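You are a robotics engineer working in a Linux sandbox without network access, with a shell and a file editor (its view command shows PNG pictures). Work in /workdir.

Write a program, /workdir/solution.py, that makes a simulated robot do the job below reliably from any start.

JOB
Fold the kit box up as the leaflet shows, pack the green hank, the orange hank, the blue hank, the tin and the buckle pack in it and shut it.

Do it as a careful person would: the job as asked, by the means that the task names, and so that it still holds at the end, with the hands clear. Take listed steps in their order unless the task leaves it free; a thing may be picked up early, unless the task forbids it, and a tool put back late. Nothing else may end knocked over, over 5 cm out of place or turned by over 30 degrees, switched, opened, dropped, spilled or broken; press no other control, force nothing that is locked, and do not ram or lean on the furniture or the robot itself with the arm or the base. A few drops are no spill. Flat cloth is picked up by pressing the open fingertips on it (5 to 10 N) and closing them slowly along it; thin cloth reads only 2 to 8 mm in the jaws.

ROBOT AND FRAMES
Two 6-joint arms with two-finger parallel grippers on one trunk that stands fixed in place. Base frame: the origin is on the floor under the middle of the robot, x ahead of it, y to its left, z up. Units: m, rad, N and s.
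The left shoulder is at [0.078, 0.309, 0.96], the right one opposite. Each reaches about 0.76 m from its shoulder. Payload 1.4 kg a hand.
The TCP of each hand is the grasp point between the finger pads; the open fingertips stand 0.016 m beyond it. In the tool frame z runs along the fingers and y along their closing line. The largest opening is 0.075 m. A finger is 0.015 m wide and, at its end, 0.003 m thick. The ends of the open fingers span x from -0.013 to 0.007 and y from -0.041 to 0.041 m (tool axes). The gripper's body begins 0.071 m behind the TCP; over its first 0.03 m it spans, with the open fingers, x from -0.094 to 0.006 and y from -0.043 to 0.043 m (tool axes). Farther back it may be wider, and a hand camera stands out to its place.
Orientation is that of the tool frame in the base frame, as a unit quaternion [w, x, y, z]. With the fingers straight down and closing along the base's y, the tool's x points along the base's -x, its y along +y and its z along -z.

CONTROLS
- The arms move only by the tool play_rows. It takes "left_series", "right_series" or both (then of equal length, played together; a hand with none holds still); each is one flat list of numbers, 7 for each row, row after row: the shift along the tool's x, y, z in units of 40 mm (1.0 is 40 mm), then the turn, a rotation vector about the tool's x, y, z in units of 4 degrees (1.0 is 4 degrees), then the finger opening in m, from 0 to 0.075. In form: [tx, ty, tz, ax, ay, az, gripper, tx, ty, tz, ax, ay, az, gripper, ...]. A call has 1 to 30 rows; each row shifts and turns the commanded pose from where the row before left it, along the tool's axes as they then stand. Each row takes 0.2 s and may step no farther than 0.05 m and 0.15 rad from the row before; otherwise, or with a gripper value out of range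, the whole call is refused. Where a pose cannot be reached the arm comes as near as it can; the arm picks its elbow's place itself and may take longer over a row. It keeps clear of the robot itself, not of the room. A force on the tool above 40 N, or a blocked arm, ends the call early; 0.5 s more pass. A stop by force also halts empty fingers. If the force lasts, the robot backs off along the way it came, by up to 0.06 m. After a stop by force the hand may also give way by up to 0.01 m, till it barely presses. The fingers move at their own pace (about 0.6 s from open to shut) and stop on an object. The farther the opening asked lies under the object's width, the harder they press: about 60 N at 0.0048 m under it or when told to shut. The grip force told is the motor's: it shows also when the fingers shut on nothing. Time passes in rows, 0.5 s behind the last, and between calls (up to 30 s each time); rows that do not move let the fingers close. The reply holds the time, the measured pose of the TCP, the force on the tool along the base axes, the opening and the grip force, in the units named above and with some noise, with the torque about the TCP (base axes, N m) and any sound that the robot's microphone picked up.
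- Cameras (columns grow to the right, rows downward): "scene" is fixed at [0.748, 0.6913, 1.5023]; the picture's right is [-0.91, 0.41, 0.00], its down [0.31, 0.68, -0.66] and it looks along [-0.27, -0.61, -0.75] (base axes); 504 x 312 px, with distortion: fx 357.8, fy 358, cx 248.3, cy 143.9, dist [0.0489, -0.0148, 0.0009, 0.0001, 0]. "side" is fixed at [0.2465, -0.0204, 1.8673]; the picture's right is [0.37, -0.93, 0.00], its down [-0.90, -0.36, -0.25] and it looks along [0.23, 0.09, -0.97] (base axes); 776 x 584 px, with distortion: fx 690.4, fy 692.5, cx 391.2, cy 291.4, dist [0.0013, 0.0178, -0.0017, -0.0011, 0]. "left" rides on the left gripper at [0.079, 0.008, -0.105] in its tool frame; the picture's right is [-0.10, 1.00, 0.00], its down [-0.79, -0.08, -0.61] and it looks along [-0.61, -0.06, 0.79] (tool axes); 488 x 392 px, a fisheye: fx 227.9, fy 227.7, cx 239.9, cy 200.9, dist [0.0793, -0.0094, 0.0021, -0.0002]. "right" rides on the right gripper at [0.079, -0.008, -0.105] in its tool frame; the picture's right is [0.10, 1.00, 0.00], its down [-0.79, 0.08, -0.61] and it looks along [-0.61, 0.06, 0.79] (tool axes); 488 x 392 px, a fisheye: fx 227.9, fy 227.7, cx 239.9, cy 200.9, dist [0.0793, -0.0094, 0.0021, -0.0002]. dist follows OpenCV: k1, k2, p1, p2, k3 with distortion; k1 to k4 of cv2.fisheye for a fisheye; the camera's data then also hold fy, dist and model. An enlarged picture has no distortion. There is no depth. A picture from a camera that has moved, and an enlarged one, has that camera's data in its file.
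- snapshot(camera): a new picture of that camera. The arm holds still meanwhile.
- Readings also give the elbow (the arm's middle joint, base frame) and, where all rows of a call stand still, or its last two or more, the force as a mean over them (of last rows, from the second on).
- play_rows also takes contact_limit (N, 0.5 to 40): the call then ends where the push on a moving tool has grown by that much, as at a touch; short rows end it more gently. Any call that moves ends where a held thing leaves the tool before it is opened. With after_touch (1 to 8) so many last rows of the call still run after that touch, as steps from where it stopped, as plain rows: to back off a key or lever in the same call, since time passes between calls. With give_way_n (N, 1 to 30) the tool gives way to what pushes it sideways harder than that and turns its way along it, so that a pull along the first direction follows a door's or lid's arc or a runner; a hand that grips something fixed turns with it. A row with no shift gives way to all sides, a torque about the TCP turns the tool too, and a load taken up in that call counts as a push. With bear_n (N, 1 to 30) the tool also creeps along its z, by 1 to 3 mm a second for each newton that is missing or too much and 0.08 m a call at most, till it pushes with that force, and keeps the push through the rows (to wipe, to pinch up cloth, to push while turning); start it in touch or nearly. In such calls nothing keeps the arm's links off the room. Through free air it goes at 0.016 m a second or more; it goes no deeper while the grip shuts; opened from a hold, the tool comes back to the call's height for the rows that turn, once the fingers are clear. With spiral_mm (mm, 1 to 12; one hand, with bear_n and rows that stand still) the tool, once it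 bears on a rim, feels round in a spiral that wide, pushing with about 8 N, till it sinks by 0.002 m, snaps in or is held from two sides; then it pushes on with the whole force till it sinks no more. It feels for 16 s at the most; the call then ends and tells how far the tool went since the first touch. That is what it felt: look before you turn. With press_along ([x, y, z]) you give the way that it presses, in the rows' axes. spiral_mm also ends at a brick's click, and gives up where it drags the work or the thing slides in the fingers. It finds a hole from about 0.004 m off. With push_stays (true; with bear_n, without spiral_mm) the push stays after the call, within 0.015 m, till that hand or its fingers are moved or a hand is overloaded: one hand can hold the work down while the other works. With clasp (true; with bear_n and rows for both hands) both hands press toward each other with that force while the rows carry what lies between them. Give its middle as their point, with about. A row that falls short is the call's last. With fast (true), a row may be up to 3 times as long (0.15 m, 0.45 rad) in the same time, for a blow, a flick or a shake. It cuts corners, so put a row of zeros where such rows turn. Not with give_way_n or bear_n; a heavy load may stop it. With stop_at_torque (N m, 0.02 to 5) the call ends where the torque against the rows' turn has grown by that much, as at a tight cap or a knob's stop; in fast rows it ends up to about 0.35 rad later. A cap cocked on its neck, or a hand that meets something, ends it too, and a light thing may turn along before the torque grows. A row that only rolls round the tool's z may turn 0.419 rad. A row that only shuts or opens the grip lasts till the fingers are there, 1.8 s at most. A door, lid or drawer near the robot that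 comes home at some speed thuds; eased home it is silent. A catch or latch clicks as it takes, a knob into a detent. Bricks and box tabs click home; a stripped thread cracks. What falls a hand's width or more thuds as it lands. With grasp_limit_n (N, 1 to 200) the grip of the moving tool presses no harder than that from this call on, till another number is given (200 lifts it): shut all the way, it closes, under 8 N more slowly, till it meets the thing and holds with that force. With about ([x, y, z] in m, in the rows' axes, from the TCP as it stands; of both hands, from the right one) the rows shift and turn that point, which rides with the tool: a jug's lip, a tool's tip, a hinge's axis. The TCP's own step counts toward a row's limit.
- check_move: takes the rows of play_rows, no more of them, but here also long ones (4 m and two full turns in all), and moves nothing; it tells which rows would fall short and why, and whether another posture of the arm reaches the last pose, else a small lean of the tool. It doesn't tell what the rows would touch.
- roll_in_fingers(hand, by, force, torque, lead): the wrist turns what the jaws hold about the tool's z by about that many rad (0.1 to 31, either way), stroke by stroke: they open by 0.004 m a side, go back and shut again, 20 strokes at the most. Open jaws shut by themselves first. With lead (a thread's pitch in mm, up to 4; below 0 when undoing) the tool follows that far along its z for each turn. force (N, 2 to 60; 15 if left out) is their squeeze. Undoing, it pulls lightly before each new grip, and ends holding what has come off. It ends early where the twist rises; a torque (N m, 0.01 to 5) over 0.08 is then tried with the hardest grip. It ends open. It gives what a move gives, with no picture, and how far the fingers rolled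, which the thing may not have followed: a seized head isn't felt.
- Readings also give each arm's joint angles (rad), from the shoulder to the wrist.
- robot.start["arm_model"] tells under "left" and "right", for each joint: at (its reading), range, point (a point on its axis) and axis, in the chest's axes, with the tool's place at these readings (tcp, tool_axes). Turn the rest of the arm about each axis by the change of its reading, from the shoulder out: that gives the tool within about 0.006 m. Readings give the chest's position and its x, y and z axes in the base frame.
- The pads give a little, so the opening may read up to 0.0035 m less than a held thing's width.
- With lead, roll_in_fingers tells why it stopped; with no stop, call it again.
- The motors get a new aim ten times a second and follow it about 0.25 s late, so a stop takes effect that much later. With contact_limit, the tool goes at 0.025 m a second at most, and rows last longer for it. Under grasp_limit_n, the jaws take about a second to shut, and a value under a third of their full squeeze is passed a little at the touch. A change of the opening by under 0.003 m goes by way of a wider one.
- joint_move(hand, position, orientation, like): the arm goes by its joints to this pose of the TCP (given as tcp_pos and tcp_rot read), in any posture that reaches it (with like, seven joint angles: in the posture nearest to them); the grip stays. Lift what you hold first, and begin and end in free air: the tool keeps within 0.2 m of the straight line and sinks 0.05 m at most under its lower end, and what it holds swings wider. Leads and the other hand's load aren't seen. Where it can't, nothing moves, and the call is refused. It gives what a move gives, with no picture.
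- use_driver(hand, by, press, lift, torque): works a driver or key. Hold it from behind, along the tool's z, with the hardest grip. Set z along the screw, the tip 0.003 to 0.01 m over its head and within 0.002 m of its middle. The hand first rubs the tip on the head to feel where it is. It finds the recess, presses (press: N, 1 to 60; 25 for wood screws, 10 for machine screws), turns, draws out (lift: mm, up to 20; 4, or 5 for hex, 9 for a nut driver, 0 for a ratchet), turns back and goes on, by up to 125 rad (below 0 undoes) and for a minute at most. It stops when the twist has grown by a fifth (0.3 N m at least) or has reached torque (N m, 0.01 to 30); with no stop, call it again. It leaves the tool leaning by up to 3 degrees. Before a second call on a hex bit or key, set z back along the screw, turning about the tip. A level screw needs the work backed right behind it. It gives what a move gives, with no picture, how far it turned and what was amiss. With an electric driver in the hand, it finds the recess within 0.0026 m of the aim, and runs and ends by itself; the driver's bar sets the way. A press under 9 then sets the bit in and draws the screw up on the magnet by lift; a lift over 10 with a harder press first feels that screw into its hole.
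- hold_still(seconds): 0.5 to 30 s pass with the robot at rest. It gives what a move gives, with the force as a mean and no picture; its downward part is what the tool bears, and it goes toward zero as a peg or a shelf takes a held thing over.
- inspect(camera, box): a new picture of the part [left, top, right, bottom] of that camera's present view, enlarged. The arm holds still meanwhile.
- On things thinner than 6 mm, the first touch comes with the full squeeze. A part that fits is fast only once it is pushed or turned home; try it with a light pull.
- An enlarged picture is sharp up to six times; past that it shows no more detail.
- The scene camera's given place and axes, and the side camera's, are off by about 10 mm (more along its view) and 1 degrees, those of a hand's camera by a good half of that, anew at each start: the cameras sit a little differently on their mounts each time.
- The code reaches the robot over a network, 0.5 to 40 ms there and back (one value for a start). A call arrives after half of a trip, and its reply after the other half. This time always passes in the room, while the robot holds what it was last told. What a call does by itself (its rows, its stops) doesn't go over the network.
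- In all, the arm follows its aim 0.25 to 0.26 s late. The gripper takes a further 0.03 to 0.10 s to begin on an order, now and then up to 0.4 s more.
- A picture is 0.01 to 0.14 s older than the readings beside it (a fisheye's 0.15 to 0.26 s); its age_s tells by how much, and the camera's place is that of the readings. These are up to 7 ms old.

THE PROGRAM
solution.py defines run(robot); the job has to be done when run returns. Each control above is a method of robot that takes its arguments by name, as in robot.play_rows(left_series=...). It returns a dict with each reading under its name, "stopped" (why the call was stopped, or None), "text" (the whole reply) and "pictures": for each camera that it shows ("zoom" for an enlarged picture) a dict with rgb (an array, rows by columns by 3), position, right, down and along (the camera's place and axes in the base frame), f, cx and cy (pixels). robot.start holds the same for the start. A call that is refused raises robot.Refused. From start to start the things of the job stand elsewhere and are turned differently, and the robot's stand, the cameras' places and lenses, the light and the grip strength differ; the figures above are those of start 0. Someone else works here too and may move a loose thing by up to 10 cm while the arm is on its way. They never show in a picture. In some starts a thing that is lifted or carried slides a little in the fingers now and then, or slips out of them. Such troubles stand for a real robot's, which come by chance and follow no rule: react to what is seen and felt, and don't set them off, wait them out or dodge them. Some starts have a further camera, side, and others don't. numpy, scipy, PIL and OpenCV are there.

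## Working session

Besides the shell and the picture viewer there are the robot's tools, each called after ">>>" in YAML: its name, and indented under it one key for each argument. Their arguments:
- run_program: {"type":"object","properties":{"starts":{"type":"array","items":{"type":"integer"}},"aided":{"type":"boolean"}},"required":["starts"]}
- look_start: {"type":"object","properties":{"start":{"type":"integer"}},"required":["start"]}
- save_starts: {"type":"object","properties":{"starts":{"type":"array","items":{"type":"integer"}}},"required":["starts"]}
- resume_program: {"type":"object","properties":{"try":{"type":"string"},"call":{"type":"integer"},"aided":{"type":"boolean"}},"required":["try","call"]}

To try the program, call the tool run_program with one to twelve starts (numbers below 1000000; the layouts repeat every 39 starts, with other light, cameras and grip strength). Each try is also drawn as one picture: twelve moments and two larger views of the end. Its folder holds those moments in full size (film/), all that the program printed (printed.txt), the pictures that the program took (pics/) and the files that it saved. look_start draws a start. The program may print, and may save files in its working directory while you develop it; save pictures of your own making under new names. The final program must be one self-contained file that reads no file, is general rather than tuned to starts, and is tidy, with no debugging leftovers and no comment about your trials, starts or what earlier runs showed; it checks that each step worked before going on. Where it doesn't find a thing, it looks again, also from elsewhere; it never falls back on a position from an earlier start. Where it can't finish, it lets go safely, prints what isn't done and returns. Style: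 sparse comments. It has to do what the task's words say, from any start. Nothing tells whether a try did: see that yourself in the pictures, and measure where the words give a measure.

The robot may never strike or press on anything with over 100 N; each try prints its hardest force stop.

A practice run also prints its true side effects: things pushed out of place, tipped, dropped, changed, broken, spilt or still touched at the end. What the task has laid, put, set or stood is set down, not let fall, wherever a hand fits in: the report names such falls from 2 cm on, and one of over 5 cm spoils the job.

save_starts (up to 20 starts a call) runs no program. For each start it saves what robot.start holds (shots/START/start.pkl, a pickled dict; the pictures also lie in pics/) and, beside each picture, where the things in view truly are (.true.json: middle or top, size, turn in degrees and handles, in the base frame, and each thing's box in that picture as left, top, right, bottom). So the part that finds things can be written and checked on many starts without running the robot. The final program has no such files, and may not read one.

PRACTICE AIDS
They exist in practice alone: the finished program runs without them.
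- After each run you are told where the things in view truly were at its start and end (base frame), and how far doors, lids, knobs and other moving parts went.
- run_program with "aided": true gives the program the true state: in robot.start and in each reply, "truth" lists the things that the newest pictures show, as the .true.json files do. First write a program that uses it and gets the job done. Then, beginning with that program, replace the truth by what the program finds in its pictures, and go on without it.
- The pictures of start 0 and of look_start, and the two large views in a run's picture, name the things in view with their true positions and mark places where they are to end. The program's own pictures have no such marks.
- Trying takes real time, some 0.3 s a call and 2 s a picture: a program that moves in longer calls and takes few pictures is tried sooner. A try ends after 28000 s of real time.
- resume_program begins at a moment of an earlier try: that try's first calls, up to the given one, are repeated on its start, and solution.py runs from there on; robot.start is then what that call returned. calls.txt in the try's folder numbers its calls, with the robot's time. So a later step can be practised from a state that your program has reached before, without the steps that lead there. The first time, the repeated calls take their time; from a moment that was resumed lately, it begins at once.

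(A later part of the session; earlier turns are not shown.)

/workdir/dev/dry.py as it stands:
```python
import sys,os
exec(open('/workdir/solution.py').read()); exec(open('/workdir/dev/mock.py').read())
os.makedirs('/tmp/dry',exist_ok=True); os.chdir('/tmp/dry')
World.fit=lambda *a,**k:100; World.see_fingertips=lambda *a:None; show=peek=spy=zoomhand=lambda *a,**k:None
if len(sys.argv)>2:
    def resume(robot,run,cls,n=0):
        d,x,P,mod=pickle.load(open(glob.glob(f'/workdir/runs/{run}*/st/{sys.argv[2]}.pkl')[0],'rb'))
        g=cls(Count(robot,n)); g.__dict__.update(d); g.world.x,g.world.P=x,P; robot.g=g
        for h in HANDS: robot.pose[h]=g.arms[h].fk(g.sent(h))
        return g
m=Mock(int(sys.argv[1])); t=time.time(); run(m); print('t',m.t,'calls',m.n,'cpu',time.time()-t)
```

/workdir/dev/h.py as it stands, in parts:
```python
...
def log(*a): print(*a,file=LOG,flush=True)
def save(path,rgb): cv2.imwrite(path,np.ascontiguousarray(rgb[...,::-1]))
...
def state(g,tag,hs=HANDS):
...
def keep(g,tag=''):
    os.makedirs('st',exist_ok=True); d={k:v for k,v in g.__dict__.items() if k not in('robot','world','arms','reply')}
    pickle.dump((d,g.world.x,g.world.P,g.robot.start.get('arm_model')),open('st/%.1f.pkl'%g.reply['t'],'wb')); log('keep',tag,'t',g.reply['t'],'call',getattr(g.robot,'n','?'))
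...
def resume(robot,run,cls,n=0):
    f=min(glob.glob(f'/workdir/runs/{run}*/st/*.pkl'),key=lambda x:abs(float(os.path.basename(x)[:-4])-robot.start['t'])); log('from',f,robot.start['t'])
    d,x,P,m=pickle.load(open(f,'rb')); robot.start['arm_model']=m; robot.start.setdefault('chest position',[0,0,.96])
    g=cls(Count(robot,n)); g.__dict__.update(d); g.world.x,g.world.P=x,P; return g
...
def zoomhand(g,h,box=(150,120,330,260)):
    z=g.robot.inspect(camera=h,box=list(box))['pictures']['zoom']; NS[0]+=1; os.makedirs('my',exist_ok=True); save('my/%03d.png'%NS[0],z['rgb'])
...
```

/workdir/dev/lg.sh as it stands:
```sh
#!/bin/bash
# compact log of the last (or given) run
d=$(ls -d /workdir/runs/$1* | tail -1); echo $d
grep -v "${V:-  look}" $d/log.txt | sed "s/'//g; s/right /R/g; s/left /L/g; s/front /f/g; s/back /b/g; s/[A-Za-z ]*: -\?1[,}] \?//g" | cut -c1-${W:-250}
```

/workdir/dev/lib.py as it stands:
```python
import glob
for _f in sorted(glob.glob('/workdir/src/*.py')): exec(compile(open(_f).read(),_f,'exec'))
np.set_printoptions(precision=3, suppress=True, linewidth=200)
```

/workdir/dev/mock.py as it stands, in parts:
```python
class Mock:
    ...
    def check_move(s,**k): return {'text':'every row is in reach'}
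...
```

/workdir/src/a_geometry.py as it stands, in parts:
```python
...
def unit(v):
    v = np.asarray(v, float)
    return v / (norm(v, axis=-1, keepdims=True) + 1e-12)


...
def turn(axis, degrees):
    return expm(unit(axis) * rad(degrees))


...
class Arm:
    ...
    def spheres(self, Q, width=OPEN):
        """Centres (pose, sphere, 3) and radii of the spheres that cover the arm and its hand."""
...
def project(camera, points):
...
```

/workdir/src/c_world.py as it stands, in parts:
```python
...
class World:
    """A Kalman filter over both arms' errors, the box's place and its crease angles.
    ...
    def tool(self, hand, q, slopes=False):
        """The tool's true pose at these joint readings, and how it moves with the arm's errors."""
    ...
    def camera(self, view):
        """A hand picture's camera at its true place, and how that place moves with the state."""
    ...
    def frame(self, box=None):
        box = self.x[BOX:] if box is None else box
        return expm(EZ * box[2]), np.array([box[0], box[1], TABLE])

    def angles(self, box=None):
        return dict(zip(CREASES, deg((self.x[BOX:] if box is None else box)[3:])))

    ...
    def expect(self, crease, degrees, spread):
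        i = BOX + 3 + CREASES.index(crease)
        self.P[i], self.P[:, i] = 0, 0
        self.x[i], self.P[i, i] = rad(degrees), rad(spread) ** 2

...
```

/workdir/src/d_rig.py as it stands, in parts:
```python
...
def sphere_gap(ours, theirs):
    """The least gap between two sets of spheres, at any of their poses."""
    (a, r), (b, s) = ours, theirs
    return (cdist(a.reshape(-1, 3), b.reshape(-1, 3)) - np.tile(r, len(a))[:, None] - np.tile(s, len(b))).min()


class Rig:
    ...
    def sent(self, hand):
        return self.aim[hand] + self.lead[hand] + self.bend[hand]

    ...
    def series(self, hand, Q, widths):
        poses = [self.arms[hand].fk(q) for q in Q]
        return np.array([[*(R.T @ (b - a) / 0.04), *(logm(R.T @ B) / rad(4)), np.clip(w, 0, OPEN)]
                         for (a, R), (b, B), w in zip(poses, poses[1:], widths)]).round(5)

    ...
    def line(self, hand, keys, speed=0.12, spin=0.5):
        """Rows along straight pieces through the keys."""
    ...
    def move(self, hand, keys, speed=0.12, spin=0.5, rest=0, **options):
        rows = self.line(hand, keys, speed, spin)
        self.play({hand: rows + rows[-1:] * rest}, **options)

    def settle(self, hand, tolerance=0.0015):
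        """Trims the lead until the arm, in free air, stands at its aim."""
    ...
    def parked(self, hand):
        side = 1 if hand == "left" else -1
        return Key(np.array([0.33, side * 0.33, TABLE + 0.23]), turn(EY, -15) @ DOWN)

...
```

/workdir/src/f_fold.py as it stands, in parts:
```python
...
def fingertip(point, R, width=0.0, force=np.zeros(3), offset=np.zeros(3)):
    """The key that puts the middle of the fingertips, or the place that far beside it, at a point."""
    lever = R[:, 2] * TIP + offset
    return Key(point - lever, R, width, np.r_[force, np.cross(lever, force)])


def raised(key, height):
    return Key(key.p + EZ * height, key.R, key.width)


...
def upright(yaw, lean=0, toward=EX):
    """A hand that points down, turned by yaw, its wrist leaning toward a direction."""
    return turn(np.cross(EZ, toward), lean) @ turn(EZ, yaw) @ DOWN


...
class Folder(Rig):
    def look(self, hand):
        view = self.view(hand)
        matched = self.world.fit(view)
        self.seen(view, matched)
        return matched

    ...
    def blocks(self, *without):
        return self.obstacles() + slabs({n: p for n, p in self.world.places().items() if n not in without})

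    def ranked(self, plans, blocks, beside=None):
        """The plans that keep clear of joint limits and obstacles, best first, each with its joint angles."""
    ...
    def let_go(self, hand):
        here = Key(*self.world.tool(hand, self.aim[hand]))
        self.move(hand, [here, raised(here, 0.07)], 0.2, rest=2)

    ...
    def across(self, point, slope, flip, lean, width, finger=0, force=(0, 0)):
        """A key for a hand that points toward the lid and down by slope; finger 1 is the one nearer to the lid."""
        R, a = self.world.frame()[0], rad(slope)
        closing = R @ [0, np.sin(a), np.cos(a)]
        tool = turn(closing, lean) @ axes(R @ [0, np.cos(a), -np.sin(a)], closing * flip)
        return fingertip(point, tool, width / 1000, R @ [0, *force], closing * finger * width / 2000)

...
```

>>> resume_program:
  try: "042_start10"
  call: 158
  aided: true

```text
start 10: the program ran to its end; ended at 348 s after 12 calls; force stops 0; side effects: none; picture: runs/044_start10/film.png
truly, at the start (base frame, m): kit box middle [0.41, -0.068, 0.741], turned 4.0 degrees; green hank middle [0.61, -0.254, 0.75], turned 169.0 degrees; kit box inside top [0.41, -0.066, 0.743], turned 4.0 degrees; orange hank middle [0.394, -0.451, 0.75], turned 175.0 degrees; blue hank middle [0.473, 0.386, 0.75], turned 14.0 degrees; tin middle [0.353, -0.39, 0.749], turned 160.0 degrees; buckle pack middle [0.289, 0.377, 0.749], turned -29.0 degrees; cord end fuser plug middle [0.28, 0.553, 0.83], turned 180.0 degrees; kit box left front ear middle [0.29, -0.185, 0.741], turned to -0.0 degrees (shut 90.0, open 0.0); kit box inner wall middle [0.422, -0.235, 0.741], turned to -0.0 degrees (shut 90.0, open 0.0); kit box wall top middle [0.42, -0.206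, 0.741], turned to -0.0 degrees (shut 90.0, open 0.0); top right parts cabinet drawer middle [0.495, 0.665, 0.904], slid to 0.0 (shut 0.0, open 0.125); kit box front wall middle [0.418, -0.176, 0.741], turned to -0.0 degrees (shut 90.0, open 0.0); middle right parts cabinet drawer middle [0.495, 0.665, 0.84], slid to 0.0 (shut 0.0, open 0.125); kit box left side middle [0.282, -0.078, 0.741], turned to 0.0 degrees (shut 90.0, open 0.0); cord end fuser cord middle [0.279, 0.641, 0.76]
truly, at the end (base frame, m): kit box middle [0.424, -0.031, 0.741], turned -6.0 degrees; green hank middle [0.61, -0.254, 0.75], turned 169.0 degrees; kit box inside top [0.424, -0.029, 0.743], turned -6.0 degrees; orange hank middle [0.394, -0.451, 0.75], turned 175.0 degrees; blue hank middle [0.473, 0.386, 0.75], turned 14.0 degrees; tin middle [0.353, -0.39, 0.749], turned 160.0 degrees; buckle pack middle [0.289, 0.377, 0.749], turned -29.0 degrees; kit box inner wall middle [0.414, -0.121, 0.8], turned to 72.3 degrees (shut 90.0, open 0.0); kit box wall top middle [0.412, -0.145, 0.787], turned to 33.8 degrees (shut 90.0, open 0.0); kit box front wall middle [0.413, -0.128, 0.763], turned to 52.0 degrees (shut 90.0, open 0.0); kit box left front ear middle [0.339, -0.103, 0.772], turned to 85.3 degrees (shut 90.0, open 0.0); kit box right side middle [0.527, -0.042, 0.768], turned to 86.3 degrees (shut 90.0, open 0.0); kit box left side middle [0.319, -0.02, 0.768], turned to 81.7 degrees (shut 90.0, open 0.0); kit box left back ear middle [0.357, 0.056, 0.772], turned to 88.6 degrees (shut 90.0, open 0.0); kit box right back ear middle [0.506, 0.042, 0.77], turned to 84.8 degrees (shut 90.0, open 0.0); kit box back wall middle [0.436, 0.077, 0.742], turned to 0.1 degrees (shut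 90.0, open 0.0)
truly, parts that move: kit box left front ear turns from 90 (shut) to 0 (open) degrees: -0 at the start, -0 to 90 on the way, 85.3 at the end; kit box inner wall turns from 90 (shut) to 0 (open) degrees: -0 at the start, -0 to 124.3 on the way, 72.3 at the end; kit box wall top turns from 90 (shut) to 0 (open) degrees: -0 at the start, -0 to 61.1 on the way, 33.8 at the end; top right parts cabinet drawer slides from 0 (shut) to 125 (open) mm: 0 at the start, 0 to 0 on the way, 0 at the end; kit box front wall turns from 90 (shut) to 0 (open) degrees: -0 at the start, -0 to 90.6 on the way, 52 at the end; middle right parts cabinet drawer slides from 0 (shut) to 125 (open) mm: 0 at the start, 0 to 0 on the way, 0 at the end; kit box left side turns from 90 (shut) to 0 (open) degrees: 0 at the start, 0 to 88 on the way, 81.7 at the end; kit box left back ear turns from 90 (shut) to 0 (open) degrees: 88.7 at the start, 88.6 to 88.7 on the way, 88.6 at the end
```

```bash
cd /workdir; W=330 dev/lg.sh | tail -18
```

```text
/workdir/runs/044_start10
from /workdir/runs/042_start10/st/328.9.pkl 328.9
336 press R tip -1 -81 30 | miss 1 3 1 | F 4 1 20 | w 8.2 g 45 {wall top: 59, inner wall: 121, fwall: 90, Lfear: 90, Rside: 88, Lside: 88, Lbear: 89, Rbear: 85,[(0.427, -0.032, -6.0, 1)]
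338 pitch 8 R tip -0 -80 30 | miss 0 0 1 | F -1 -7 24 | w 9.5 g 52 {wall top: 59, inner wall: 120, fwall: 90, Lfear: 90, Rside: 88, Lside: 88, Lbear: 89, Rbear: 85} [(0.427, -0.032, -6.0, 0)]
-5.9070324878384515
339 pitch 16 R tip -0 -80 29 | miss 0 -1 1 | F -3 -7 23 | w 12.0 g 53 {wall top: 60, inner wall: 120, fwall: 90, Lfear: 90, Rside: 88, Lside: 88, Lbear: 89, Rbear: 85} [(0.427, -0.032, -6.0, 0)]
-12.935475721566402
341 pitch 24 R tip -0 -81 28 | miss 0 -2 2 | F -2 -9 22 | w 15.3 g 53 {wall top: 60, inner wall: 119, fwall: 90, Lfear: 90, Rside: 88, Lside: 88, Lbear: 89, Rbear: 85} [(0.427, -0.032, -6.0, 0)]
-20.367148054983137
342 pitch 32 R tip -1 -81 27 | miss 1 -4 5 | F -2 -11 22 | w 18.3 g 53 {wall top: 61, inner wall: 118, fwall: 90, Lfear: 90, Rside: 88, Lside: 88, Lbear: 89, Rbear: 85} [(0.427, -0.032, -6.0, 0)]
-27.70260818038464
345 bR tip 1 -81 31 | miss -1 3 0 | F 3 2 8 | w 8.3 g 45 {wall top: 58, inner wall: 121, fwall: 90, Lfear: 90, Lside: 88, Rside: 88, Lbear: 89, Rbear: 85} [(0.427, -0.032, -6.0, 0)]
346 open R tip -0 -79 32 | miss 0 1 -1 | F 2 1 -0 | w 40.0 g 0 {inner wall: 95, wall top: 43, fwall: 86, Lfear: 89, Lside: 87, Rside: 87, Lbear: 89, Rbear: 85} [(0.424, -0.039, -6.0, 0)]
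348 up R tip -1 -78 91 | miss 1 0 -0 | F 1 -1 -2 | w 39.6 g 0 {inner wall: 72, wall top: 34, fwall: 52, Lfear: 85, Rside: 86, Lside: 82, Lbear: 89, Rbear: 85} [(0.424, -0.031, -6.0, 0)]
```

```bash
cd /workdir; cat > solution.py <<'EOF'
exec(open('/workdir/dev/h.py').read())
def run(robot):
    g=resume(robot,'042',Dev,158); h='right'; o='left'
    def key(F,lean=-15): return g.across(g.at(0,-79,31),90,1,lean,0,0,(0,-F))
    try:
      g.let_go(o); g.go({o:g.parked(o)})
      g.move(h,[key(22,0),key(22)],rest=3,grasp_limit_n=200); state(g,'press',[h])
      g.move(h,[key(8)],rest=4,grasp_limit_n=14); state(g,'light',[h])
      for n,a in zip(FRONT,(90,60,120)): g.world.expect(n,a,3)
      for n in ('left side','right side'): g.world.expect(n,88,2)
      def keys(x,R): 
          k=fingertip(g.at(x,-77.5,58),R,0.,-EZ*26); return [raised(k,.03),k]
      plans=[Plan(lean/100,o,partial(keys,x,upright(yaw,lean,turn(EZ,way)@EX))) for x in (-85,-65,65,85) for lean in (30,40,50,60) for way in range(0,181,30) for yaw in range(0,360,30)]
      A=g.arms[h].spheres([g.aim[h],g.sent(h)],.01)
      C=sorted([(-sphere_gap(g.arms[o].spheres(Q,0),A),p.cost,i,p,Q) for i,(p,Q) in enumerate(g.ranked(plans,g.blocks(*FRONT)))])
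      for gap,c,i,p,Q in C[:60:4]:
          r=g.robot.check_move(left_series=g.series(o,[g.sent(o),*Q[1]],[0,0]).ravel().tolist())
          log('%.0f'%(-gap*1e3),c,p.keys.args[0],p.keys.args[1][:,2],p.keys.args[1][:,0],r['text'][:170])
      p=C[0][3]; K=p.keys()
      g.go({o:K[0]}); g.look(o); K=p.keys(); g.move(o,[raised(K[1],.006)],rest=1); g.settle(o); state(g,'over'); keep(g,'over')
      for F in (8,16,24,30):
          g.move(o,[fingertip(g.at(p.keys.args[0],-77.5,56),K[1].R,0.,-EZ*F)],rest=3); state(g,'top %d'%F)
      g.move(h,[key(18)],rest=4,grasp_limit_n=8); state(g,'lighter')
      zoomhand(g,o,(130,120,370,330))
    except Trouble as e: log(e)
EOF
python3 dev/dry.py 10 328.9 | cut -c1-200
```

```text
7 press R tip 0 -79 31 | miss 0 -0 0 | F 0 0 0 | w 0.0 g 0
9 light R tip 0 -79 31 | miss 0 -0 0 | F 0 0 0 | w 0.0 g 0
4 0.6 85 [-0.    -0.866 -0.5  ] [-1.  0.  0.] every row is in reach
-5 0.6 -65 [-0.    -0.866 -0.5  ] [ 1. -0.  0.] every row is in reach
-7 0.6 -85 [-0.433 -0.75  -0.5  ] [ 0.65   0.125 -0.75 ] every row is in reach
-9 0.4 -85 [-0.    -0.643 -0.766] [-0.866 -0.383  0.321] every row is in reach
-11 0.6 -65 [-0.    -0.866 -0.5  ] [-1.  0.  0.] every row is in reach
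-11 0.6 65 [-0.    -0.866 -0.5  ] [-1.  0.  0.] every row is in reach
-13 0.3 -65 [-0.    -0.5   -0.866] [-0.5   -0.75   0.433] every row is in reach
-13 0.3 -85 [-0.    -0.5   -0.866] [-0.866 -0.433  0.25 ] every row is in reach
-15 0.5 -85 [-0.383 -0.663 -0.643] [ 0.711  0.232 -0.663] every row is in reach
-16 0.3 -65 [ 0.433 -0.25  -0.866] [-0.5   -0.866  0.   ] every row is in reach
-18 0.6 -65 [ 0.433 -0.75  -0.5  ] [-0.25   0.433 -0.866] every row is in reach
-19 0.5 -65 [ 0.663 -0.383 -0.643] [-0.711 -0.589 -0.383] every row is in reach
-20 0.5 65 [-0.    -0.766 -0.643] [-1.  0.  0.] every row is in reach
-22 0.4 -85 [-0.321 -0.557 -0.766] [-0.383 -0.663  0.643] every row is in reach
-23 0.4 -65 [ 0.321 -0.557 -0.766] [-0.383  0.663 -0.643] every row is in reach
  look 0 left 100.00 {'front wall': 90, 'wall top': 60, 'inner wall': 120, 'left side': 88, 'left front ear': 86, 'left back ear': 84, 'right side': 88, 'right front ear': 87, 'right back ear': 86} [4
13 over L tip 85 -77 64 | miss -0 -0 0 | F 0 0 0 | w 0.0 g 0 R tip 0 -79 31 | miss 0 -0 0 | F 0 0 0 | w 0.0 g 0
keep over t 12.6 call 180
14 top 8 L tip 85 -77 56 | miss -0 0 -0 | F 0 0 0 | w 0.0 g 0 R tip 0 -79 31 | miss 0 -0 0 | F 0 0 0 | w 0.0 g 0
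16 top 16 L tip 85 -77 56 | miss -0 0 -0 | F 0 0 0 | w 0.0 g 0 R tip 0 -79 31 | miss 0 -0 0 | F 0 0 0 | w 0.0 g 0
17 top 24 L tip 85 -77 56 | miss -0 0 -0 | F 0 0 0 | w 0.0 g 0 R tip 0 -79 31 | miss 0 -0 0 | F 0 0 0 | w 0.0 g 0
19 top 30 L tip 85 -77 56 | miss -0 0 -0 | F 0 0 0 | w 0.0 g 0 R tip 0 -79 31 | miss 0 -0 0 | F 0 0 0 | w 0.0 g 0
20 lighter L tip 85 -77 56 | miss -0 0 -0 | F 0 0 0 | w 0.0 g 0 R tip 0 -79 31 | miss 0 -0 0 | F 0 0 0 | w 0.0 g 0
t 20.3 calls 11 cpu 1.1636638641357422
```

>>> resume_program:
  try: "042_start10"
  call: 158
  aided: true

```text
start 10: the program ran to its end; ended at 350 s after 26 calls; force stops 0; side effects: kit front is still touched; kit inner is still touched; picture: runs/045_start10/film.png
truly, at the start (base frame, m): kit box middle [0.41, -0.068, 0.741], turned 4.0 degrees; green hank middle [0.61, -0.254, 0.75], turned 169.0 degrees; kit box inside top [0.41, -0.066, 0.743], turned 4.0 degrees; orange hank middle [0.394, -0.451, 0.75], turned 175.0 degrees; blue hank middle [0.473, 0.386, 0.75], turned 14.0 degrees; tin middle [0.353, -0.39, 0.749], turned 160.0 degrees; buckle pack middle [0.289, 0.377, 0.749], turned -29.0 degrees; cord end fuser plug middle [0.28, 0.553, 0.83], turned 180.0 degrees; kit box left front ear middle [0.29, -0.185, 0.741], turned to -0.0 degrees (shut 90.0, open 0.0); kit box inner wall middle [0.422, -0.235, 0.741], turned to -0.0 degrees (shut 90.0, open 0.0); kit box wall top middle [0.42, -0.206, 0.741], turned to -0.0 degrees (shut 90.0, open 0.0); top right parts cabinet drawer middle [0.495, 0.665, 0.904], slid to 0.0 (shut 0.0, open 0.125); kit box front wall middle [0.418, -0.176, 0.741], turned to -0.0 degrees (shut 90.0, open 0.0); middle right parts cabinet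 drawer middle [0.495, 0.665, 0.84], slid to 0.0 (shut 0.0, open 0.125); kit box left side middle [0.282, -0.078, 0.741], turned to 0.0 degrees (shut 90.0, open 0.0); cord end fuser cord middle [0.279, 0.641, 0.76]
truly, at the end (base frame, m): kit box middle [0.426, -0.032, 0.742], turned -6.0 degrees; green hank middle [0.61, -0.254, 0.75], turned 169.0 degrees; kit box inside top [0.426, -0.03, 0.743], turned -6.0 degrees; orange hank middle [0.394, -0.451, 0.75], turned 175.0 degrees; blue hank middle [0.473, 0.386, 0.75], turned 14.0 degrees; tin middle [0.353, -0.39, 0.749], turned 160.0 degrees; buckle pack middle [0.289, 0.377, 0.749], turned -29.0 degrees; kit box wall top middle [0.418, -0.11, 0.796], turned to 60.9 degrees (shut 90.0, open 0.0); kit box inner wall middle [0.418, -0.107, 0.772], turned to 118.6 degrees (shut 90.0, open 0.0); kit box front wall middle [0.418, -0.113, 0.768], turned to 90.4 degrees (shut 90.0, open 0.0); kit box left front ear middle [0.345, -0.102, 0.769], turned to 90.0 degrees (shut 90.0, open 0.0); kit box right side middle [0.528, -0.043, 0.768], turned to 88.0 degrees (shut 90.0, open 0.0); kit box left side middle [0.324, -0.021, 0.768], turned to 88.0 degrees (shut 90.0, open 0.0); kit box right back ear middle [0.507, 0.041, 0.769], turned to 85.1 degrees (shut 90.0, open 0.0); kit box left back ear middle [0.362, 0.054, 0.769], turned to 88.7 degrees (shut 90.0, open 0.0); kit box back wall middle [0.438, 0.076, 0.742], turned to -0.2 degrees (shut 90.0, open 0.0)
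truly, parts that move: kit box left front ear turns from 90 (shut) to 0 (open) degrees: -0 at the start, -0 to 90 on the way, 90 at the end; kit box inner wall turns from 90 (shut) to 0 (open) degrees: -0 at the start, -0 to 124.3 on the way, 118.6 at the end; kit box wall top turns from 90 (shut) to 0 (open) degrees: -0 at the start, -0 to 60.9 on the way, 60.9 at the end; top right parts cabinet drawer slides from 0 (shut) to 125 (open) mm: 0 at the start, 0 to 0 on the way, 0 at the end; kit box front wall turns from 90 (shut) to 0 (open) degrees: -0 at the start, -0 to 90.6 on the way, 90.4 at the end; middle right parts cabinet drawer slides from 0 (shut) to 125 (open) mm: 0 at the start, 0 to 0 on the way, 0 at the end; kit box left side turns from 90 (shut) to 0 (open) degrees: 0 at the start, 0 to 88 on the way, 88 at the end; kit box left back ear turns from 90 (shut) to 0 (open) degrees: 88.7 at the start, 88.7 to 88.7 on the way, 88.7 at the end
```

```bash
cd /workdir; W=330 dev/lg.sh | tail -28
```

```text
/workdir/runs/045_start10
from /workdir/runs/042_start10/st/328.9.pkl 328.9
337 press R tip -2 -82 28 | miss 2 3 3 | F 4 0 20 | w 8.2 g 45 {wall top: 59, inner wall: 121, fwall: 90, Lfear: 90, Lside: 88, Rside: 88, Lbear: 89, Rbear: 85, bwall: -2} [(0.427, -0.032, -6.0, 1)]
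339 light R tip 2 -80 31 | miss -2 1 -0 | F 2 -1 6 | w 8.3 g 16 {wall top: 59, inner wall: 120, fwall: 90, Lfear: 90, Lside: 88, Rside: 88, Lbear: 89, Rbear: 85} [(0.427, -0.032, -6.0, 0)]
4 0.6 85 [-0.    -0.866 -0.5  ] [-1.  0.  0.] every row is in reach
-5 0.6 -65 [-0.    -0.866 -0.5  ] [ 1. -0.  0.] every row is in reach
-7 0.6 -85 [-0.433 -0.75  -0.5  ] [ 0.65   0.125 -0.75 ] every row is in reach
-9 0.4 -85 [-0.    -0.643 -0.766] [-0.866 -0.383  0.321] every row is in reach
-11 0.6 -65 [-0.    -0.866 -0.5  ] [-1.  0.  0.] every row is in reach
-11 0.6 65 [-0.    -0.866 -0.5  ] [-1.  0.  0.] every row is in reach
-13 0.3 -65 [-0.    -0.5   -0.866] [-0.5   -0.75   0.433] every row is in reach
-13 0.3 -85 [-0.    -0.5   -0.866] [-0.866 -0.433  0.25 ] Lhand would fall short: row 1, 2 (row 1: the arm would meet the other arm; short by 0.017 m and 0.035 rad; another posture of the arm reaches the last pose)
-15 0.5 -65 [-0.    -0.766 -0.643] [-1.  0.  0.] Lhand would fall short: row 1 (row 1: the arm would meet the other arm; short by 0.022 m and 0.052 rad; another posture of the arm reaches the last pose)
-16 0.3 -65 [ 0.433 -0.25  -0.866] [-0.5   -0.866  0.   ] Lhand would fall short: row 1, 2 (row 1: the arm would meet the other arm; short by 0.011 m and 0.035 rad; no clear posture reaches the last pose from here; it does w
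-18 0.6 -65 [ 0.433 -0.75  -0.5  ] [-0.25   0.433 -0.866] every row is in reach
-19 0.5 -65 [ 0.663 -0.383 -0.643] [-0.711 -0.589 -0.383] Lhand would fall short: row 2 (row 2: the arm would meet the robots body; short by 0.199 m and 0.611 rad; no clear posture reaches the last pose from here)
-20 0.5 65 [-0.    -0.766 -0.643] [-1.  0.  0.] Lhand would fall short: row 1 (row 1: the arm would meet the other arm; short by 0.064 m and 0.14 rad; another posture of the arm reaches the last pose)
-22 0.4 -85 [-0.321 -0.557 -0.766] [-0.383 -0.663  0.643] Lhand would fall short: row 1, 2 (row 1: the arm would meet the other arm; short by 0.03 m and 0.105 rad; another posture of the arm reaches the last pose)
-23 0.4 -65 [ 0.321 -0.557 -0.766] [-0.383  0.663 -0.643] Lhand would fall short: row 1, 2 (row 1: the arm would meet the other arm; short by 0.065 m and 0.157 rad; another posture of the arm reaches the last pose)
345 over L tip 84 -78 64 | miss 1 0 0 | F 3 -2 -2 | w 0.0 g 19 R tip 1 -80 31 | miss -1 1 -0 | F 1 -0 6 | w 8.3 g 16 {wall top: 59, inner wall: 120, fwall: 90, Lfear: 90, Rside: 88, Lside: 88, Rbear: 85, Lbear: 89} [(0.426, -0.032, -6.0, 0)]
keep over t 344.6 call 181
346 top 8 L tip 82 -77 54 | miss 3 -1 2 | F -0 -2 9 | w 0.0 g 18 R tip 1 -80 31 | miss -1 1 -0 | F 1 -0 5 | w 8.3 g 16 {wall top: 60, inner wall: 120, fwall: 90, Lfear: 90, Rside: 88, Lside: 88, Rbear: 85, Lbear: 89} [(0.426, -0.032, -6.0, 0)]
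348 top 16 L tip 80 -77 49 | miss 5 -1 7 | F 3 -2 16 | w 0.0 g 19 R tip 1 -80 31 | miss -1 1 -0 | F 2 -0 4 | w 8.3 g 16 {wall top: 60, inner wall: 119, fwall: 90, Lfear: 90, Rside: 88, Lside: 88, Rbear: 85, Lbear: 89} [(0.426, -0.032, -6.0, 0)]
stopped in row 5 (Lhand): the arm was blocked; the commanded pose is now the measured one
```

```bash
cd /workdir; cat > /tmp/slot.py <<'EOF'
exec(open('/workdir/dev/h.py').read())
st=pickle.load(open('/workdir/shots/10/start.pkl','rb'))
arms={h:Arm(st['arm_model'][h],np.array(st['chest position'])) for h in HANDS}
best=[]
for f in sorted(glob.glob('/workdir/runs/03[1-9]*/my/*.pkl')):
    try: v,x,P,T=pickle.load(open(f,'rb'))
    except Exception: continue
    w=World(arms); w.x,w.P=x,P; c=w.camera(v)[0]; R,t=w.frame(); A=w.angles()
    if abs(A['front wall'])>2 or A['left front ear']>10 or A['right front ear']>10: continue
    for s in (-1,1):
        p=R@mm([s*56,-75,3])+t; d=p-c['position']; u=project(c,p)
        if 30<u[0]<450 and 20<u[1]<230: best.append((norm(d)/abs(unit(d)[2]),f,s))
ims=[]
for _,f,s in sorted(best)[:4]:
    v,x,P,T=pickle.load(open(f,'rb')); w=World(arms); w.x,w.P=x,P; c=w.camera(v)[0]; R,t=w.frame()
    X,Y=np.meshgrid(np.arange(s*56-45,s*56+45,.15),np.arange(-55,-100,-.15)); u=project(c,mm(np.stack([X,Y,0*X+3],-1))@R.T+t).astype(np.float32)
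    im=cv2.remap(v['rgb'],u[...,0],u[...,1],cv2.INTER_CUBIC); im=np.clip(im*1.5,0,255).astype(np.uint8)
    for y in (-70,-75,-81.5): cv2.line(im,(0,int((-55-y)/.15)),(25,int((-55-y)/.15)),(0,255,0))
    ims.append(im); print(f,s,_)
save('/workdir/pics/a.png',np.vstack([np.hstack(ims[:2]),np.hstack(ims[2:4])]))
EOF
python3 /tmp/slot.py
```

```text
/workdir/runs/039_start10/my/002.pkl -1 0.18136829615433997
/workdir/runs/031_start10/my/007.pkl -1 0.1823340205072328
/workdir/runs/032_start10/my/004.pkl -1 0.18378776601329871
/workdir/runs/032_start10/my/003.pkl -1 0.18938809264597622
```

View /workdir/pics/a.png

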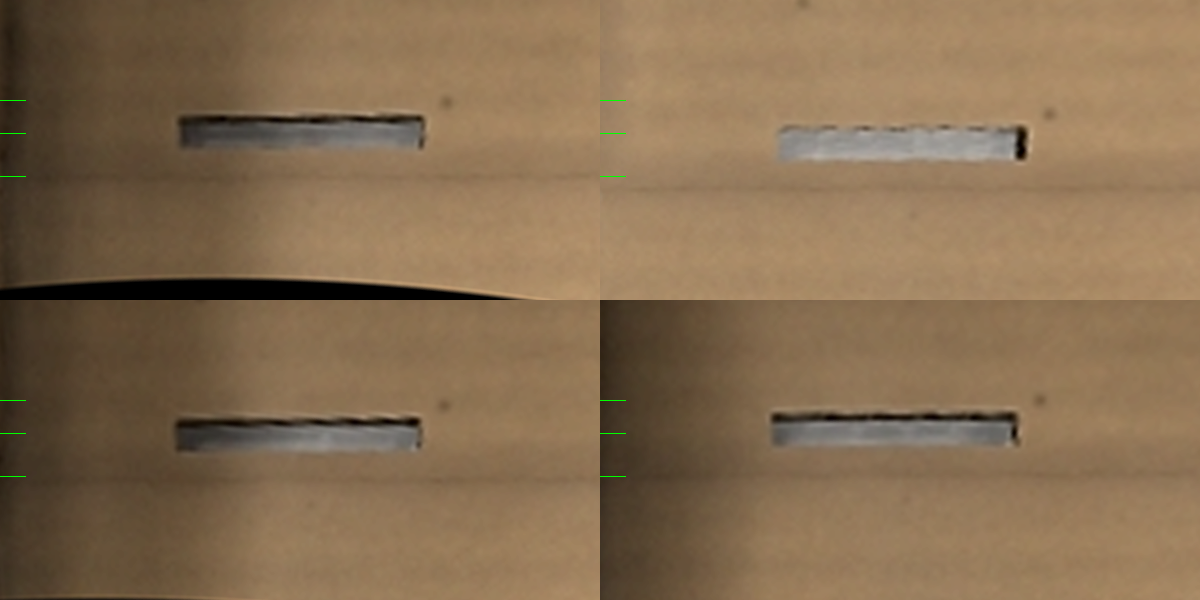

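```bash
cd /workdir; cat > solution.py <<'EOF'
exec(open('/workdir/dev/h.py').read())
def run(robot):
    g=resume(robot,'045',Dev,181); h='right'; o='left'
    def key(F,lean=-15): return g.across(g.at(0,-79,29),90,1,lean,0,0,(0,-F))
    R=g.world.tool(o,g.aim[o])[1]
    def top(F): g.move(o,[fingertip(g.at(85,-79,56),R,0.,-EZ*F)],rest=3); state(g,'top %d'%F)
    try:
      top(8); top(15)
      zoomhand(g,o,(170,170,330,290))
      for G in (9,6,4):
          g.move(h,[key(16)],rest=10,grasp_limit_n=G); state(g,'grip %d'%G)
      top(18)
      zoomhand(g,o,(170,170,330,290))
      g.move(h,[key(0)._replace(width=.02)]*3,rest=3); state(g,'open')
    except Trouble as e: log(e)
EOF
python3 dev/dry.py 10 344.6 | cut -c1-200 | tail -1
```

```text
t 14.900000000000002 calls 7 cpu 0.054012298583984375
```

>>> resume_program:
  try: "045_start10"
  call: 181
  aided: true

```text
start 10: the program ran to its end; ended at 360 s after 9 calls; force stops 0; side effects: kit right side is still touched; picture: runs/046_start10/film.png
truly, at the start (base frame, m): kit box middle [0.41, -0.068, 0.741], turned 4.0 degrees; green hank middle [0.61, -0.254, 0.75], turned 169.0 degrees; kit box inside top [0.41, -0.066, 0.743], turned 4.0 degrees; orange hank middle [0.394, -0.451, 0.75], turned 175.0 degrees; blue hank middle [0.473, 0.386, 0.75], turned 14.0 degrees; tin middle [0.353, -0.39, 0.749], turned 160.0 degrees; buckle pack middle [0.289, 0.377, 0.749], turned -29.0 degrees; cord end fuser plug middle [0.28, 0.553, 0.83], turned 180.0 degrees; kit box left front ear middle [0.29, -0.185, 0.741], turned to -0.0 degrees (shut 90.0, open 0.0); kit box inner wall middle [0.422, -0.235, 0.741], turned to -0.0 degrees (shut 90.0, open 0.0); kit box wall top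 middle [0.42, -0.206, 0.741], turned to -0.0 degrees (shut 90.0, open 0.0); top right parts cabinet drawer middle [0.495, 0.665, 0.904], slid to 0.0 (shut 0.0, open 0.125); kit box front wall middle [0.418, -0.176, 0.741], turned to -0.0 degrees (shut 90.0, open 0.0); middle right parts cabinet drawer middle [0.495, 0.665, 0.84], slid to 0.0 (shut 0.0, open 0.125); kit box left side middle [0.282, -0.078, 0.741], turned to 0.0 degrees (shut 90.0, open 0.0); cord end fuser cord middle [0.279, 0.641, 0.76]
truly, at the end (base frame, m): kit box middle [0.425, -0.033, 0.742], turned -6.0 degrees; green hank middle [0.61, -0.254, 0.75], turned 169.0 degrees; kit box inside top [0.425, -0.031, 0.743], turned -6.0 degrees; orange hank middle [0.394, -0.451, 0.75], turned 175.0 degrees; blue hank middle [0.473, 0.386, 0.75], turned 14.0 degrees; tin middle [0.353, -0.39, 0.749], turned 160.0 degrees; buckle pack middle [0.289, 0.377, 0.749], turned -29.0 degrees; kit box front wall middle [0.417, -0.114, 0.768], turned to 89.8 degrees (shut 90.0, open 0.0); kit box inner wall middle [0.418, -0.107, 0.771], turned to 107.4 degrees (shut 90.0, open 0.0); kit box wall top middle [0.418, -0.111, 0.796], turned to 71.5 degrees (shut 90.0, open 0.0); kit box right front ear middle [0.49, -0.118, 0.769], turned to 89.6 degrees (shut 90.0, open 0.0); kit box left front ear middle [0.345, -0.104, 0.769], turned to 89.6 degrees (shut 90.0, open 0.0); kit box right side middle [0.527, -0.043, 0.768], turned to 88.6 degrees (shut 90.0, open 0.0); kit box left side middle [0.323, -0.023, 0.768], turned to 88.4 degrees (shut 90.0, open 0.0); kit box right back ear middle [0.506, 0.04, 0.769], turned to 85.0 degrees (shut 90.0, open 0.0); kit box left back ear middle [0.36, 0.053, 0.769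], turned to 88.7 degrees (shut 90.0, open 0.0)
truly, parts that move: kit box left front ear turns from 90 (shut) to 0 (open) degrees: -0 at the start, -0 to 90 on the way, 89.6 at the end; kit box inner wall turns from 90 (shut) to 0 (open) degrees: -0 at the start, -0 to 124.3 on the way, 107.4 at the end; kit box wall top turns from 90 (shut) to 0 (open) degrees: -0 at the start, -0 to 76.3 on the way, 71.5 at the end; top right parts cabinet drawer slides from 0 (shut) to 125 (open) mm: 0 at the start, 0 to 0 on the way, 0 at the end; kit box front wall turns from 90 (shut) to 0 (open) degrees: -0 at the start, -0 to 90.6 on the way, 89.8 at the end; middle right parts cabinet drawer slides from 0 (shut) to 125 (open) mm: 0 at the start, 0 to 0 on the way, 0 at the end; kit box left side turns from 90 (shut) to 0 (open) degrees: 0 at the start, 0 to 88.6 on the way, 88.4 at the end; kit box left back ear turns from 90 (shut) to 0 (open) degrees: 88.7 at the start, 88.7 to 88.7 on the way, 88.7 at the end
```

```bash
cd /workdir; W=330 dev/lg.sh | tail -28; tail -5 $(ls -d runs/* | tail -1)/calls.txt | cut -c1-200
```

```text
/workdir/runs/046_start10
from /workdir/runs/045_start10/st/344.6.pkl 344.6
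346 top 8 L tip 80 -78 54 | miss 5 -1 2 | F -4 1 11 | w 0.1 g 19 R tip 2 -80 31 | miss -2 1 -0 | F 2 0 6 | w 8.5 g 16 {wall top: 60, inner wall: 120, fwall: 90, Lfear: 90, Rside: 88, Lside: 88, Rbear: 85, Lbear: 89} [(0.426, -0.032, -6.0, 0)]
348 top 15 L tip 79 -78 50 | miss 6 -1 6 | F 1 -1 15 | w 0.1 g 19 R tip 2 -80 31 | miss -2 1 -0 | F 2 1 7 | w 8.5 g 16 {wall top: 60, inner wall: 119, fwall: 90, Lfear: 90, Rside: 88, Lside: 88, Rbear: 85, Lbear: 89} [(0.426, -0.032, -6.0, 0)]
351 grip 9 L tip 79 -78 49 | miss 6 -1 7 | F 1 -1 16 | w 0.1 g 19 R tip 0 -80 28 | miss -0 1 1 | F 3 1 15 | w 9.0 g 13 {wall top: 67, inner wall: 113, fwall: 90, Rfear: 90, Lfear: 90, Rside: 88, Lside: 88, Rbear: 85, Lbear: 89} [(0.426, -0.032, -6.0, 0)]
353 grip 6 L tip 78 -75 41 | miss 7 -4 15 | F -1 1 16 | w 0.1 g 19 R tip -2 -81 22 | miss 2 2 7 | F 2 0 11 | w 9.6 g 7 {inner wall: 104, fwall: 90, wall top: 76, Rfear: 90, Rside: 89, Lfear: 90, Lside: 89, Rbear: 85, Lbear: 89} [(0.426, -0.032, -6.0, 0)]
356 grip 4 L tip 78 -75 41 | miss 7 -4 15 | F -2 2 16 | w 0.1 g 19 R tip -2 -81 22 | miss 2 2 7 | F 3 1 11 | w 9.6 g 8 {inner wall: 104, fwall: 90, wall top: 76, Rfear: 90, Rside: 89, Lfear: 90, Lside: 89, Rbear: 85, Lbear: 89} [(0.426, -0.032, -6.0, 0)]
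357 top 18 L tip 77 -74 39 | miss 8 -5 16 | F 5 -0 16 | w 0.1 g 18 R tip -2 -81 22 | miss 2 2 7 | F 3 0 10 | w 9.6 g 7 {inner wall: 104, fwall: 90, wall top: 76, Rfear: 90, Rside: 89, Lfear: 90, Lside: 89, Rbear: 85, Lbear: 89} [(0.426, -0.032, -6.0, 0)]
360 open L tip 77 -75 40 | miss 8 -4 16 | F 4 -1 16 | w 0.1 g 19 R tip -8 -85 19 | miss 8 6 10 | F -0 -1 -3 | w 20.3 g 0 {fwall: 90, inner wall: 107, wall top: 72, Rfear: 90, Lfear: 90, Rside: 89, Lside: 88, Rbear: 85, Lbear: 89} [(0.425, -0.033, -6.0, 0)]
186 353.4 s play_rows
187 356.1 s play_rows
188 357.4 s play_rows
189 357.4 s inspect
190 359.8 s play_rows
```

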